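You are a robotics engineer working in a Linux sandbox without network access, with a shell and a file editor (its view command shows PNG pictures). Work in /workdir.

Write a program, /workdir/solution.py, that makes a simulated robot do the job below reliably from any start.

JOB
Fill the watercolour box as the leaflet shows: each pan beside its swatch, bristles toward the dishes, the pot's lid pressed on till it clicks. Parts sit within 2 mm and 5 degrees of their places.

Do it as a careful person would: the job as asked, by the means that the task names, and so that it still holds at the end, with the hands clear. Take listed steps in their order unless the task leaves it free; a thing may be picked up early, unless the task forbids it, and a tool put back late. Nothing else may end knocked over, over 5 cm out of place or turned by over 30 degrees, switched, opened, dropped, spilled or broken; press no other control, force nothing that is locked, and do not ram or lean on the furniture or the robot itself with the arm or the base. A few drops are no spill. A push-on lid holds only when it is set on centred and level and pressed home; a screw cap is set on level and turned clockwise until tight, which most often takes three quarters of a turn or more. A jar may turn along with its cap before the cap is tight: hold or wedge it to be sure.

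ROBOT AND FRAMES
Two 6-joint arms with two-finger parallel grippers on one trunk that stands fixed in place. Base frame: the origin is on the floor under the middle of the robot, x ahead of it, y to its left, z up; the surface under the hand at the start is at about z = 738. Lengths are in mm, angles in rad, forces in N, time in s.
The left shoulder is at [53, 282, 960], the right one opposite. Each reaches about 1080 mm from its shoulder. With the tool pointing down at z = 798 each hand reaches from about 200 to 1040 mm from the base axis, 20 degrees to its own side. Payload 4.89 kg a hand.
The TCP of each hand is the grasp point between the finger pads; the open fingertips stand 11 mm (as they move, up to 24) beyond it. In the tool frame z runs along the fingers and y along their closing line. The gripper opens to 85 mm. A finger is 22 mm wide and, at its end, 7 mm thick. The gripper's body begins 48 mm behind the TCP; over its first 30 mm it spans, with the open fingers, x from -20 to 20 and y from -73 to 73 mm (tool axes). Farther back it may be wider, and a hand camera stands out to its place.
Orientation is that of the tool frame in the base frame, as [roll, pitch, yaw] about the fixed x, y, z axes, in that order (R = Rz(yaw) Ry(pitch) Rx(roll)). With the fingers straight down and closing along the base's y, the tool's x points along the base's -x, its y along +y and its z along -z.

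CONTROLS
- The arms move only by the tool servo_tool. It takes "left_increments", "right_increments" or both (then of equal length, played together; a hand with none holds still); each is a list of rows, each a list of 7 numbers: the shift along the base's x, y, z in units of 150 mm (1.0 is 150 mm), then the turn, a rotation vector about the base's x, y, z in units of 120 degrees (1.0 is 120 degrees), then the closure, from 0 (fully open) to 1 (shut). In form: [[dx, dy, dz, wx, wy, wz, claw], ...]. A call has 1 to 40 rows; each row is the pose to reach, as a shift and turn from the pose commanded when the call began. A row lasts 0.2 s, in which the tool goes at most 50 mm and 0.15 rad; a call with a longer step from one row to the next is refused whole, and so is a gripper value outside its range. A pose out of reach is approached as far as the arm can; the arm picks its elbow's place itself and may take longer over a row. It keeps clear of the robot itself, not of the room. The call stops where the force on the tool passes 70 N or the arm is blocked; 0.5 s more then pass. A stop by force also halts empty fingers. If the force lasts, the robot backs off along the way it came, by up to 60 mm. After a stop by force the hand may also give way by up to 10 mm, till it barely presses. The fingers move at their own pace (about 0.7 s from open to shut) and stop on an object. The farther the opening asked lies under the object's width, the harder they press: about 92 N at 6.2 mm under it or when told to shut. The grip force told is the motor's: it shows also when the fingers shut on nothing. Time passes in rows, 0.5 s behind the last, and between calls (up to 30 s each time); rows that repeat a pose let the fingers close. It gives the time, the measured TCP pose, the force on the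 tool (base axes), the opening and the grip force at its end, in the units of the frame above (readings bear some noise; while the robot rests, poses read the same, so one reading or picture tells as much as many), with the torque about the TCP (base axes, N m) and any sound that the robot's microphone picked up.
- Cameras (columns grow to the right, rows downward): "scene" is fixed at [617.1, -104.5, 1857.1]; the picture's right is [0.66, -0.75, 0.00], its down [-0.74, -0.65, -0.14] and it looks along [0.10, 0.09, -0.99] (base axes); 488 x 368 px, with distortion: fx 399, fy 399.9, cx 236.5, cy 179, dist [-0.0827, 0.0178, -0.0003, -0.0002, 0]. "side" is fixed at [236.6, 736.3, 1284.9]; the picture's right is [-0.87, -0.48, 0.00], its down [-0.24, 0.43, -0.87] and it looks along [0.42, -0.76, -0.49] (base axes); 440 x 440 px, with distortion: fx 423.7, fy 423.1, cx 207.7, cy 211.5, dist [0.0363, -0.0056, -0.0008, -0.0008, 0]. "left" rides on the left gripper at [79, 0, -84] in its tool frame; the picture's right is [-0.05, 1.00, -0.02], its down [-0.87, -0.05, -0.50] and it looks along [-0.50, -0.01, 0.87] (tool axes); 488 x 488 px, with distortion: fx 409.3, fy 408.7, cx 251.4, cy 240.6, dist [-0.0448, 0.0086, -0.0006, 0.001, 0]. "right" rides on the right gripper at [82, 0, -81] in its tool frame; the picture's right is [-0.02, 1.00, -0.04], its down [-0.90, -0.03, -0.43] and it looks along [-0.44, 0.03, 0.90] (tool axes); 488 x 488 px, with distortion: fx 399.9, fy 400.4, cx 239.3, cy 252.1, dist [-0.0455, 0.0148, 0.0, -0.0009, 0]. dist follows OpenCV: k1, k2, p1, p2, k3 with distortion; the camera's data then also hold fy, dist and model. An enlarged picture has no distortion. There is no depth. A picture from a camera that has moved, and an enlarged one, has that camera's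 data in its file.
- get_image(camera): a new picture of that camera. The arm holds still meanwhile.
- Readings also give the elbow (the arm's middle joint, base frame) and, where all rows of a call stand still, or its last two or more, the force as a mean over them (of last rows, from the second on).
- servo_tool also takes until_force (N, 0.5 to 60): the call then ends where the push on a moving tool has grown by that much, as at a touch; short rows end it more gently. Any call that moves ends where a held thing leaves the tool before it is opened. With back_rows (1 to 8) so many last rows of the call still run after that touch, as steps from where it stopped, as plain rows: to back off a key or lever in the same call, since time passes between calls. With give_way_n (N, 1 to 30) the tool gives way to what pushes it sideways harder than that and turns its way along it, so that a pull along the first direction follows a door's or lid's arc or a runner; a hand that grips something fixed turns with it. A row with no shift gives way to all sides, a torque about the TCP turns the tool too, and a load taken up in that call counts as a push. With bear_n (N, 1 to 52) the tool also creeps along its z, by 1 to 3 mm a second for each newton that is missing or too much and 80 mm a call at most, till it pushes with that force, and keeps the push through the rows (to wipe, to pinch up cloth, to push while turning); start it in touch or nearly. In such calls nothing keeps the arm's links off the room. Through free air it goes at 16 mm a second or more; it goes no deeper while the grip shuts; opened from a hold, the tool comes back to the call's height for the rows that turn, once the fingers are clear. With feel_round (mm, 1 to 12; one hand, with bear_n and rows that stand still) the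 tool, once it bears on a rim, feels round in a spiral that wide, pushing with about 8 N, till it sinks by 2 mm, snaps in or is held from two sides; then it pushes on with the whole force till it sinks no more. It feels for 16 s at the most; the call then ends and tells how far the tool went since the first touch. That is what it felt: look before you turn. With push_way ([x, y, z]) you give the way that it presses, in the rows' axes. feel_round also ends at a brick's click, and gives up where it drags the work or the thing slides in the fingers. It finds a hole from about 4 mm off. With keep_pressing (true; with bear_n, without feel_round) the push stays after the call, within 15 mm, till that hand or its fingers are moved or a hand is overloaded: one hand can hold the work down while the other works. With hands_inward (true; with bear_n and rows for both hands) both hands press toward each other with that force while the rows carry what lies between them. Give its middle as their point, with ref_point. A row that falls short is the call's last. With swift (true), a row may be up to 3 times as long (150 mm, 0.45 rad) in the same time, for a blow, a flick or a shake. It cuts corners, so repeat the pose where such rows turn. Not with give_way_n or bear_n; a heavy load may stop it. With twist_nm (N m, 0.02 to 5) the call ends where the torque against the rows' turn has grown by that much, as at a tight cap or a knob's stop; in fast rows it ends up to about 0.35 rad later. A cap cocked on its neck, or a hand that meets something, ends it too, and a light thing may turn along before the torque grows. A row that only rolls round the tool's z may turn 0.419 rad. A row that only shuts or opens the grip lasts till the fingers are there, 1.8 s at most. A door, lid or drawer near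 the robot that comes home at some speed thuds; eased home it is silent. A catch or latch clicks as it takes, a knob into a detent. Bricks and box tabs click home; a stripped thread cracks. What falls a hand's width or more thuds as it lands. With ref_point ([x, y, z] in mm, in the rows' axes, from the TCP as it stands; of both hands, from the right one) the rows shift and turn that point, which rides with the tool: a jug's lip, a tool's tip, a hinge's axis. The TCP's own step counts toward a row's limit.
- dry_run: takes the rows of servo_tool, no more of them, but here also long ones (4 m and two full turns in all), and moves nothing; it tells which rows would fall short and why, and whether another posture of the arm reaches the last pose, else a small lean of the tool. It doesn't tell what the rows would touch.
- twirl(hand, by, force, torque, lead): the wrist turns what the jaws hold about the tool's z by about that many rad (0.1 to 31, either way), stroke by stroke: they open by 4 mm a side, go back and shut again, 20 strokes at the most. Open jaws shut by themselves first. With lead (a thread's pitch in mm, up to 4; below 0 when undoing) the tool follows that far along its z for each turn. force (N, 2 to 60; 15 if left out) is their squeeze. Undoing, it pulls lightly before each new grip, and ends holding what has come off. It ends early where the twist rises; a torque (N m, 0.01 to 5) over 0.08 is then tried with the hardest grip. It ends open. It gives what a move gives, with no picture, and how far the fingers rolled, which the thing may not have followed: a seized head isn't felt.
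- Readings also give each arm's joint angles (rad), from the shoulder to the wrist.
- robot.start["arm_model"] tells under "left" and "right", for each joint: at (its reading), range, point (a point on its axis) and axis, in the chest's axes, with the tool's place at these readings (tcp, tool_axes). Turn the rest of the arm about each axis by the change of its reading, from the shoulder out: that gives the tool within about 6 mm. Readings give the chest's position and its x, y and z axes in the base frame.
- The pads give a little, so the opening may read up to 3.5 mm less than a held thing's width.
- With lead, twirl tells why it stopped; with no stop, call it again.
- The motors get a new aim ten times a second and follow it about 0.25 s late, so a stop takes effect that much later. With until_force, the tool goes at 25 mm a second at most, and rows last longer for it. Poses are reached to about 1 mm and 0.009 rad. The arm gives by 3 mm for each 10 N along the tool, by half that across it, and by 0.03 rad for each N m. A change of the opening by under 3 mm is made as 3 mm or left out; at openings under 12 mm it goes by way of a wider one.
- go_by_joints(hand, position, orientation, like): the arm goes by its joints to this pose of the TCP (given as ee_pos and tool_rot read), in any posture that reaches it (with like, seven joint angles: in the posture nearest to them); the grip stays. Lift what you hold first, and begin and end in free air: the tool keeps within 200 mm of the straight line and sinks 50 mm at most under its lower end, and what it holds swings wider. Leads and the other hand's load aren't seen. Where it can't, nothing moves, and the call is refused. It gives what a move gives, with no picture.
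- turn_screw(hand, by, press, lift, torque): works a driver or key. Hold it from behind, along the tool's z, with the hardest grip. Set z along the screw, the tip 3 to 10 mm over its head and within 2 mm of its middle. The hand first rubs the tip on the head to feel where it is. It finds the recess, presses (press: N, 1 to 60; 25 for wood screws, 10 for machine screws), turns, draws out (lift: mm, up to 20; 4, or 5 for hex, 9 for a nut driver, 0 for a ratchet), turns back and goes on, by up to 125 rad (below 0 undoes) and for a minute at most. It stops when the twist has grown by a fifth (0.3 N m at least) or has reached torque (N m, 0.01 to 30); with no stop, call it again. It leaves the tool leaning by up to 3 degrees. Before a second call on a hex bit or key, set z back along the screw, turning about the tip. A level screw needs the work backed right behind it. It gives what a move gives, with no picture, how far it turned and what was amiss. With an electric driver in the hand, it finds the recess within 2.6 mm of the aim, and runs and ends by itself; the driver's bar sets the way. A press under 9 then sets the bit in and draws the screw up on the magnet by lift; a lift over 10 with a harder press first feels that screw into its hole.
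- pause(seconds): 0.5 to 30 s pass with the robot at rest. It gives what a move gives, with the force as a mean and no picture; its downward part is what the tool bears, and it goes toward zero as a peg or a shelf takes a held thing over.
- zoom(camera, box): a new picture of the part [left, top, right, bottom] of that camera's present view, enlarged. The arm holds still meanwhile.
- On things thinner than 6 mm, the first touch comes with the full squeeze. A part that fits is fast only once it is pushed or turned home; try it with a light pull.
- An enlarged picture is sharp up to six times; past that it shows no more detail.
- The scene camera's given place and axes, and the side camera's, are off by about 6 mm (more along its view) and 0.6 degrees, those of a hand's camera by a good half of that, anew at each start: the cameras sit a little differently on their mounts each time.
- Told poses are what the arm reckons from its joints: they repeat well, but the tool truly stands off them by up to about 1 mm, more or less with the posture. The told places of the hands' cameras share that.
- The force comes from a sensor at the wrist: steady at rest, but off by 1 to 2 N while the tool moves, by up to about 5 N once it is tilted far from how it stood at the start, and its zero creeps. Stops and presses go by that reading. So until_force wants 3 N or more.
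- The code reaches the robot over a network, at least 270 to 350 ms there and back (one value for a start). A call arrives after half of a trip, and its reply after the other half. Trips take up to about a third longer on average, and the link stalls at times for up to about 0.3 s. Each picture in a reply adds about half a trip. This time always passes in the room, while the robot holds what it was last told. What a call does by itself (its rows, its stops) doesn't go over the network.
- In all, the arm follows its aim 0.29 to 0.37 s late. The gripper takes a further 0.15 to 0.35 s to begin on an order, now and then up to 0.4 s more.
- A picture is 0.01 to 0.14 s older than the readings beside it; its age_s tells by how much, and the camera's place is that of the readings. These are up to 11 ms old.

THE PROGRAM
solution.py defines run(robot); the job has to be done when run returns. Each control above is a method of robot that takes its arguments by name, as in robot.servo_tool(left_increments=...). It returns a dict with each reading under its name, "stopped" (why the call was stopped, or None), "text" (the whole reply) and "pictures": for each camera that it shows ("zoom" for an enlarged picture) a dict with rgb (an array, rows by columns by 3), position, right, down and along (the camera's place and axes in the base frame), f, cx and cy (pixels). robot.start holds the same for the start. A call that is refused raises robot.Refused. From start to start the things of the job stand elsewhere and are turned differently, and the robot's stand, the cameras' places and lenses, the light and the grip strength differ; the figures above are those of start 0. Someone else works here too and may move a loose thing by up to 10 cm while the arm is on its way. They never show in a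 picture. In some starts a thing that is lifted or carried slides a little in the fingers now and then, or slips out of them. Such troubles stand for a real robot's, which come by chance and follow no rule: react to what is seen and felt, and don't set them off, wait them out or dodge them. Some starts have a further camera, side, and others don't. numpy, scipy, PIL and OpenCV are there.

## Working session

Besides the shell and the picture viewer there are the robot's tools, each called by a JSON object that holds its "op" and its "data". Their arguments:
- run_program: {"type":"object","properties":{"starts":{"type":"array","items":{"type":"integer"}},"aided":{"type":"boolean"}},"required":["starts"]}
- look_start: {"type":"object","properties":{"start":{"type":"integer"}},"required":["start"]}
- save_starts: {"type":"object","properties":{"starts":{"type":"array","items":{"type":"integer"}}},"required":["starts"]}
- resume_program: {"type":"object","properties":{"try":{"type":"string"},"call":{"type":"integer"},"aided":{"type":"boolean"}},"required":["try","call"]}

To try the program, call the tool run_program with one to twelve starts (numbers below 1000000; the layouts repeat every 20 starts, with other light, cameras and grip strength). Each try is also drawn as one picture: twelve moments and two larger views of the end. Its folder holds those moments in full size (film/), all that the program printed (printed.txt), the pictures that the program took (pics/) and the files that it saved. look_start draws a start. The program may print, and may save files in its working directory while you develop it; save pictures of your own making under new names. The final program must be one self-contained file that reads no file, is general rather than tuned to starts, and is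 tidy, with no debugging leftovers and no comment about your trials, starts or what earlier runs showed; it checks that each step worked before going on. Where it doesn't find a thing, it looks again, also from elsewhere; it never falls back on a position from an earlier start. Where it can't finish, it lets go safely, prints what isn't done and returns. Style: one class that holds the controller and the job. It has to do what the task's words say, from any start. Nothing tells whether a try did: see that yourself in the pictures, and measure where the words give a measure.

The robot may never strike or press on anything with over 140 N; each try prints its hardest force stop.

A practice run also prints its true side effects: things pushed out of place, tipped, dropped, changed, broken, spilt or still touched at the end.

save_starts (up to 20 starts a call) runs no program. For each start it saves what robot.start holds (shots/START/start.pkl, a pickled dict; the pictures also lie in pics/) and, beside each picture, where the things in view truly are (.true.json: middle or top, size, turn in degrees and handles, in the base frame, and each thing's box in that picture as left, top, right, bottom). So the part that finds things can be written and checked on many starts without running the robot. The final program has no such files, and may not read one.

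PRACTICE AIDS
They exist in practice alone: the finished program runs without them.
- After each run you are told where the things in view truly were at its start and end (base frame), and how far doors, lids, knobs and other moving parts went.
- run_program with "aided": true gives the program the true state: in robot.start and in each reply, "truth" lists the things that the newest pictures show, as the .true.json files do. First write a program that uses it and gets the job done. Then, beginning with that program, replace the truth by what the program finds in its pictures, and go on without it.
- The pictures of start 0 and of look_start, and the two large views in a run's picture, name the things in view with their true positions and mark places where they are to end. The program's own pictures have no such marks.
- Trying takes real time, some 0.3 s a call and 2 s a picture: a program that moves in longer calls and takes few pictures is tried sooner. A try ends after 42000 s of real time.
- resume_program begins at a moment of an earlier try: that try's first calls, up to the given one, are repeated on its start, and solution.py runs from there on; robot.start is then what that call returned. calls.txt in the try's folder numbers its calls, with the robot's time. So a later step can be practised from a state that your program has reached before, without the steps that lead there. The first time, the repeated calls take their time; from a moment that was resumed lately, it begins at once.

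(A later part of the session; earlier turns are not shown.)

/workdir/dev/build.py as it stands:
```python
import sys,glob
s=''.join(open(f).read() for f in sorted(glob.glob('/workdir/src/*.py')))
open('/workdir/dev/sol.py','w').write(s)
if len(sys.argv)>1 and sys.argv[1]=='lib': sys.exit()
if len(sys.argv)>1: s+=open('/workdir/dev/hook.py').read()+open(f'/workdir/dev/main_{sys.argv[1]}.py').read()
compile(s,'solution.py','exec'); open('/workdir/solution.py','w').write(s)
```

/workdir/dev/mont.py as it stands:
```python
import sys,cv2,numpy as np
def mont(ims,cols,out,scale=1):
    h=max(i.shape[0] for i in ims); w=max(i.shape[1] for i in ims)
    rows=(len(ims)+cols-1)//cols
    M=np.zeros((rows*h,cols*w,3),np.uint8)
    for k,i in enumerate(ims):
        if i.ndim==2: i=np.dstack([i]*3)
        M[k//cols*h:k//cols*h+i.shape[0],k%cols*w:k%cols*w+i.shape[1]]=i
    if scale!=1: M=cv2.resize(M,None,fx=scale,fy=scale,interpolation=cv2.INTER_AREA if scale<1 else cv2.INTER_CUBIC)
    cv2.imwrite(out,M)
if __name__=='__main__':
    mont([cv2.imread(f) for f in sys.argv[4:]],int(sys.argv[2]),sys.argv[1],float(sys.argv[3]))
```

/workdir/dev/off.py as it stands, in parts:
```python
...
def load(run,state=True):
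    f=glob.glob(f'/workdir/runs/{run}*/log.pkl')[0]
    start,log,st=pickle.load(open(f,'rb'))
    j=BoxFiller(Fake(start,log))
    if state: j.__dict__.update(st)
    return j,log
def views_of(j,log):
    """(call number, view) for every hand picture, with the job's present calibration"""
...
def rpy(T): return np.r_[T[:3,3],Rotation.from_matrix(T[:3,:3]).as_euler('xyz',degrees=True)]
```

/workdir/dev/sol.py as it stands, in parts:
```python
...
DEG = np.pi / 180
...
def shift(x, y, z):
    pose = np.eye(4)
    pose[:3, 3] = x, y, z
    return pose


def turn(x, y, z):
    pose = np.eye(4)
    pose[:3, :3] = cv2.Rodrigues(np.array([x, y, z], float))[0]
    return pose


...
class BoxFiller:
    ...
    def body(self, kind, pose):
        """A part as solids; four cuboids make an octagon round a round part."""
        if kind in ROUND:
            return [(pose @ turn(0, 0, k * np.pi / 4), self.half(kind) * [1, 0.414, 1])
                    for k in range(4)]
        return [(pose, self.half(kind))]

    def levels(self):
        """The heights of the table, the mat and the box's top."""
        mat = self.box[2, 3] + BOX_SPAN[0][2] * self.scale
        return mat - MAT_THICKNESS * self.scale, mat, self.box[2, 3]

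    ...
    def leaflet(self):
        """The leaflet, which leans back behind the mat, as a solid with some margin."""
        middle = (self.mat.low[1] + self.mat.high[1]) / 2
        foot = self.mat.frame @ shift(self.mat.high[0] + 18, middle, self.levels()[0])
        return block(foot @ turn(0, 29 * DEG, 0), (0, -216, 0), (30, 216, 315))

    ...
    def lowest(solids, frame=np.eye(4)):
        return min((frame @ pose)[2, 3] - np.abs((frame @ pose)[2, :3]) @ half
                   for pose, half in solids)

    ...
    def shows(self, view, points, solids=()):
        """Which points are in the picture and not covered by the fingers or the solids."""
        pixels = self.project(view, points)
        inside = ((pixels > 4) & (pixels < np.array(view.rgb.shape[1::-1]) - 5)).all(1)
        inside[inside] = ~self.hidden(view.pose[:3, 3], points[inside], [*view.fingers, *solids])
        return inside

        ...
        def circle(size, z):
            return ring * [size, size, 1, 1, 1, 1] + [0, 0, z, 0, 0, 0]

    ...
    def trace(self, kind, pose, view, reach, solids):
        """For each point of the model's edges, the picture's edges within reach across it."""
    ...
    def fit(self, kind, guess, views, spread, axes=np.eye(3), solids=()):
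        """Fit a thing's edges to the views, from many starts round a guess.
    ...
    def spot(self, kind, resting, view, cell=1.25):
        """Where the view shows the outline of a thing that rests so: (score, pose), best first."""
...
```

```bash
cd /workdir && cat > /tmp/t3.py <<'EOF'
import sys; sys.path.insert(0,'/workdir/dev')
from off import *
j,log=load('008',False); j.__dict__.update(pickle.load(open('dev/cal008.pkl','rb')))
vs=views_of(j,log); sw=vs[19:]
table,mat,top=j.levels()
def views_on(pt,views,n=5):
    c=[v for v in views if j.shows(v,pt[None],[j.leaflet()])[0]]
    return sorted(c,key=lambda v:norm(v.pose[:3,3]-pt))[:n]
for kind,cell,tr in (('rail',2.5,(0,0,0)),('brush',1.8,(0,0,0)),('pan',1.25,(0,0,0)),('pan',1.25,(np.pi/2,0,0)),('dish',1.25,(0,0,0)),('pot',1.25,(0,0,0)),('lid',1.25,(0,0,0))):
    R=turn(*tr); R=shift(0,0,mat-j.lowest(j.body(kind,R))+(9 if kind=='brush' else 0))@R
    hits=sorted([(s,p,v) for v in sw for s,p in j.spot(kind,R,v,cell)],key=lambda h:-h[0])
    u=[]
    for h in hits[:400]:
        if h[1][0,3]<1080 and all(norm(h[1][:3,3]-g[1][:3,3])>9 for g in u): u.append(h)
    t=time.time(); print(kind,tr)
    for s,p,v in u[:18 if kind=='pan' else 6]:
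        fs=[]
        for dz in (0,table-mat):
            ray=p[:3,3]-v.pose[:3,3]; g=shift(*ray*dz/ray[2])@p
            for fl in ([np.eye(4),turn(0,0,np.pi)] if kind=='brush' else [np.eye(4)]):
                fs.append(j.fit(kind,g@fl,views_on(g[:3,3],sw),[2,2,1.5,.02,.02,.06 if kind=='pan' else .03]))
        f=max(fs,key=lambda f:f.evidence)
        print('  %.2f'%s,rpy(f.pose).round(1),'sup %.2f ev %.0f'%(f.support,f.evidence),[round(x.support,2) for x in fs])
    print('  time',time.time()-t)
EOF
python /tmp/t3.py 2>&1 | sed 's/np.float64//g'
```

```text
rail (0, 0, 0)
  0.42 [837.9 187.1 751.7   0.1   0.4 166.6] sup 0.66 ev 251 [0.66, 0.33]
  0.34 [951.5 240.3 751.8  -0.1  -0.3 160.5] sup 0.68 ev 276 [0.68, 0.68]
  0.34 [831.6 160.7 751.9   0.1   0.1 166.7] sup 0.60 ev 184 [0.6, 0.36]
  0.34 [844.1 213.4 751.7  -0.1   0.4 166.7] sup 0.56 ev 155 [0.56, 0.45]
  0.31 [942.2 214.8 751.7  -0.1   0.1 160.4] sup 0.57 ev 161 [0.57, 0.43]
  0.29 [825.3 134.3 751.9   0.1   0.5 166.8] sup 0.50 ev 95 [0.5, 0.29]
  time 1.1651957035064697
brush (0, 0, 0)
  0.46 [811.4 185.  759.2   1.   -0.  165.9] sup 0.29 ev -62 [0.29, 0.29, 0.29, 0.29]
  0.45 [768.7 137.3 759.1  -0.6  -0.   -1.4] sup 0.42 ev 14 [0.42, 0.31, 0.33, 0.27]
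  0.44 [627.1 -67.8 749.9  -0.8   0.   -1.3] sup 0.37 ev -17 [0.27, 0.28, 0.37, 0.37]
  0.44 [821.3 196.7 753.9   1.4   0.  -12.5] sup 0.31 ev -51 [0.29, 0.29, 0.31, 0.31]
  0.44 [745.5 137.3 758.9  -0.4   0.   -1.2] sup 0.49 ev 58 [0.49, 0.34, 0.27, 0.25]
  0.43 [629.9 198.9 759.   -1.3   0.   -1.8] sup 0.34 ev -35 [0.3, 0.34, 0.3, 0.32]
  time 1.5272891521453857
pan (0, 0, 0)
  0.59 [ 679.6 -316.2  753.6    1.3   -0.9   28.1] sup 0.61 ev 127 [0.61, 0.28]
  0.58 [ 818.6 -469.6  753.2    0.7   -0.6   74.1] sup 0.58 ev 103 [0.58, 0.26]
  0.52 [ 800.8 -309.5  753.6    0.5   -1.7   44.4] sup 0.56 ev 106 [0.56, 0.33]
  0.52 [ 708.9 -520.8  743.4   -1.3    0.9   15.6] sup 0.47 ev 48 [0.25, 0.47]
  0.51 [ 653.7 -385.1  753.6    0.8    0.1   73.6] sup 0.59 ev 111 [0.59, 0.28]
  0.51 [ 656.2 -226.6  753.5    0.5   -0.9   51.3] sup 0.57 ev 112 [0.57, 0.25]
  0.49 [ 851.2 -418.3  754.5    0.8    0.3    6.8] sup 0.64 ev 122 [0.64, 0.41]
  0.48 [824.7 121.3 748.3  -1.5   1.4 166.8] sup 0.36 ev -26 [0.35, 0.36]
  0.47 [ 801.2 -363.1  753.1   -0.5   -1.1  109.6] sup 0.61 ev 134 [0.61, 0.48]
  0.47 [ 739.9 -336.1  754.4    0.7    0.3   -0.8] sup 0.56 ev 92 [0.56, 0.35]
  0.47 [ 739.6 -454.6  753.3   -0.3    0.1  131.7] sup 0.69 ev 170 [0.69, 0.68]
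  0.46 [ 753.8 -269.9  754.     1.4   -0.1   58.4] sup 0.53 ev 71 [0.53, 0.3]
  0.45 [ 717.2 -422.5  753.     0.4   -0.8   43.5] sup 0.57 ev 111 [0.57, 0.51]
  0.45 [834.2 174.8 753.2   0.6   1.6 166.3] sup 0.40 ev 1 [0.4, 0.23]
  0.44 [827.4 147.4 753.8  -1.5   1.6 167.4] sup 0.36 ev -23 [0.36, 0.32]
  0.43 [846.4 227.1 753.7  -0.5   1.1 166. ] sup 0.34 ev -33 [0.34, 0.28]
  0.43 [852.6 253.  753.4  -0.7   0.9 167.6] sup 0.36 ev -24 [0.36, 0.33]
  0.43 [840.3 200.6 753.2   1.3   1.8 165.9] sup 0.38 ev -11 [0.38, 0.25]
  time 2.445998191833496
pan (1.5707963267948966, 0, 0)
  0.62 [757.8 180.8 748.9  90.9   0.6  88.8] sup 0.32 ev -31 [0.29, 0.32]
  0.61 [757.7 145.3 749.1  86.3  -0.1  88.7] sup 0.47 ev 27 [0.27, 0.47]
  0.58 [ 712.9 -123.9  756.    91.5   -0.3   88.7] sup 0.44 ev 16 [0.44, 0.29]
  0.58 [716.7   8.1 755.9  90.6   0.1  88.2] sup 0.42 ev 7 [0.42, 0.36]
  0.57 [757.7 194.  747.8  92.5  -0.3  90.3] sup 0.29 ev -45 [0.26, 0.29]
  0.56 [757.1 119.3 748.6  86.6  -0.2  88.5] sup 0.40 ev 0 [0.3, 0.4]
  0.55 [714.9 -69.7 754.3  91.5   0.6  88.5] sup 0.40 ev 1 [0.4, 0.4]
  0.53 [ 802.3 -464.4  754.9   90.     0.2   73.6] sup 0.24 ev -58 [0.24, 0.19]
  0.50 [ 695.5 -217.2  754.5   90.4   -0.3   88.7] sup 0.28 ev -47 [0.28, 0.21]
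  0.50 [757.3 128.1 748.9  86.6  -0.1  88.6] sup 0.44 ev 17 [0.32, 0.44]
  0.49 [868.3 -17.7 752.8  88.8  -0.1  89.5] sup 0.36 ev -15 [0.36, 0.32]
  0.49 [826.2 268.3 755.5  90.5   0.   76.4] sup 0.19 ev -81 [0.19, 0.17]
  0.49 [701.9  29.6 756.3  88.1  -0.3  88.6] sup 0.30 ev -40 [0.3, 0.24]
  0.48 [ 863.1 -100.4  754.4   88.4   -0.    88.5] sup 0.38 ev -4 [0.38, 0.28]
  0.48 [739.8 197.1 756.9  90.3   0.5  88.4] sup 0.26 ev -52 [0.26, 0.23]
  0.48 [699.2 -72.8 755.8  88.4   0.2  88.7] sup 0.29 ev -42 [0.29, 0.2]
  0.47 [868.9   3.3 751.6  89.3  -0.5  87.9] sup 0.34 ev -23 [0.34, 0.32]
  0.47 [ 713.4 -100.7  756.3   91.3   -0.4   88.7] sup 0.39 ev -2 [0.39, 0.24]
  time 1.804713487625122
dish (0, 0, 0)
  0.46 [ 880.7 -317.2  754.9   -1.7    0.1   -0. ] sup 0.50 ev 74 [0.5, 0.39]
  0.46 [706.8 221.4 754.5  -0.2   0.4  -0. ] sup 0.09 ev -217 [0.09, 0.06]
  0.46 [686.5 232.4 754.8  -1.2   0.   -0. ] sup 0.28 ev -83 [0.28, 0.25]
  0.46 [687.  221.7 755.7   0.1   0.1  -0. ] sup 0.30 ev -70 [0.3, 0.28]
  0.45 [687.5 210.1 754.7   0.6  -0.2  -0. ] sup 0.23 ev -124 [0.23, 0.21]
  0.45 [696.3 222.1 754.9  -0.    0.9   0. ] sup 0.21 ev -135 [0.21, 0.17]
  time 0.8735466003417969
pot (0, 0, 0)
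  0.46 [ 878.8 -317.6  753.7   -0.5   -1.4    0. ] sup 0.32 ev -60 [0.22, 0.32]
  0.46 [686.  223.6 765.1   0.1  -0.   -0. ] sup 0.58 ev 138 [0.58, 0.58]
  0.45 [ 871.7 -314.4  756.8    0.2   -1.2   -0. ] sup 0.23 ev -131 [0.2, 0.23]
  0.45 [ 878.7 -322.8  757.1   -1.4    0.2   -0. ] sup 0.27 ev -99 [0.21, 0.27]
  0.45 [ 830.  -195.9  755.3    0.5    0.7    0. ] sup 0.14 ev -187 [0.13, 0.14]
  0.44 [ 913.7 -415.9  754.    -0.5   -1.7   -0. ] sup 0.31 ev -66 [0.22, 0.31]
  time 0.8956353664398193
lid (0, 0, 0)
  0.66 [641.2  88.2 750.6  -0.4   0.5  -0. ] sup 0.60 ev 78 [0.6, 0.29]
  0.61 [ 882.6 -318.4  751.     0.9    0.3    0. ] sup 0.39 ev -6 [0.39, 0.36]
  0.56 [ 735.3 -196.7  755.8    0.9    1.5    0. ] sup 0.40 ev 2 [0.4, 0.22]
  0.56 [ 917.6 -417.9  751.1    0.6    1.7    0. ] sup 0.40 ev -0 [0.4, 0.34]
  0.56 [ 786.5 -198.   756.2    0.6    1.3    0. ] sup 0.44 ev 17 [0.44, 0.17]
  0.46 [687.3 220.5 744.   -0.5   0.7  -0. ] sup 0.34 ev -26 [0.27, 0.34]
  time 0.6074445247650146
```

```bash
cd /workdir && cat >> dev/off.py <<'EOF'
def drawfit(j,view,kind,pose,size=300,solids=(),pad=1.25):
    """crop round a thing; green = matched edge point, red = unmatched, with the offset to the nearest edge"""
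    tr=j.trace(kind,pose,view,1.5,solids)
    if tr is None: return np.zeros((size,size,3),np.uint8)
    c=(tr.pixels.min(0)+tr.pixels.max(0))/2; up=size/(np.ptp(tr.pixels,axis=0).max()*pad)
    M=np.array([[up,0,size/2-c[0]*up],[0,up,size/2-c[1]*up]]); im=cv2.warpAffine(view.rgb[...,::-1],M,(size,size),flags=cv2.INTER_CUBIC)
    votes=tr.strength*np.exp(-.5*(tr.offsets/tr.blur[:,None])**2); m=votes.max(1)
    for p,s in zip(tr.pixels*up+M[:,2],m): cv2.circle(im,(int(p[0]*16),int(p[1]*16)),20,(0,int(255*min(1,2*s)),int(255*min(1,2-2*s))),-1,cv2.LINE_AA,4)
    cv2.putText(im,'%.2f'%m.mean(),(3,14),0,.45,(0,255,255),1)
    return im
EOF
cat > /tmp/t4.py <<'EOF'
import sys; sys.path.insert(0,'/workdir/dev')
from off import *
j,log=load('008',False); j.__dict__.update(pickle.load(open('dev/cal008.pkl','rb')))
vs=views_of(j,log); sw=vs[19:]
def views_on(pt,views,n=6):
    c=[v for v in views if j.shows(v,pt[None],[j.leaflet()])[0]]
    return sorted(c,key=lambda v:norm(v.pose[:3,3]-pt))[:n]
ims=[]
print([round(float(v.faint),1) for v in sw])
for kind,x,y,z,r,yaw in (('pan',753.8,-269.9,754,0,58.4),('pan',708.9,-520.8,743.4,180,15.6),('dish',880.7,-317.2,754.9,0,0),('pot',686,223.6,765.1,0,0),('lid',641.2,88.2,750.6,0,0)):
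    g=shift(x,y,z)@turn(0,0,yaw*DEG)@turn(r*DEG,0,0); V=views_on(g[:3,3],sw)
    f=j.fit(kind,g,V,[2,2,1.5,.02,.02,.06]); print(kind,rpy(f.pose),f.support)
    ims+=[drawfit(j,v,kind,f.pose,260) for v in (V+V)[:6]]
mont(ims,6,'v/a.png')
EOF
python /tmp/t4.py
```

```text
[2.2, 2.0, 1.8, 1.8, 2.1, 2.4, 2.5, 2.2, 2.2, 2.4, 2.3, 2.0, 1.8, 1.8, 1.8, 2.0, 2.0, 2.0, 1.6, 1.4, 1.3, 1.3, 1.5, 1.9, 1.9, 1.8, 1.7, 1.7, 1.8, 1.5, 1.3, 1.3, 1.7, 1.8, 1.5, 1.5]
pan [ 754.53 -268.66  754.03    1.62    0.28   59.32] 0.533719539642334
pan [ 709.05 -520.99  742.92  179.91   -0.86   15.63] 0.5103672742843628
dish [ 880.74 -317.04  754.71   -1.4     0.01   -0.  ] 0.5018569827079773
pot [686.16 223.59 765.16   0.24  -0.1   -0.  ] 0.5430141687393188
lid [641.5   88.35 750.36  -0.2    0.35  -0.01] 0.6064956784248352
```

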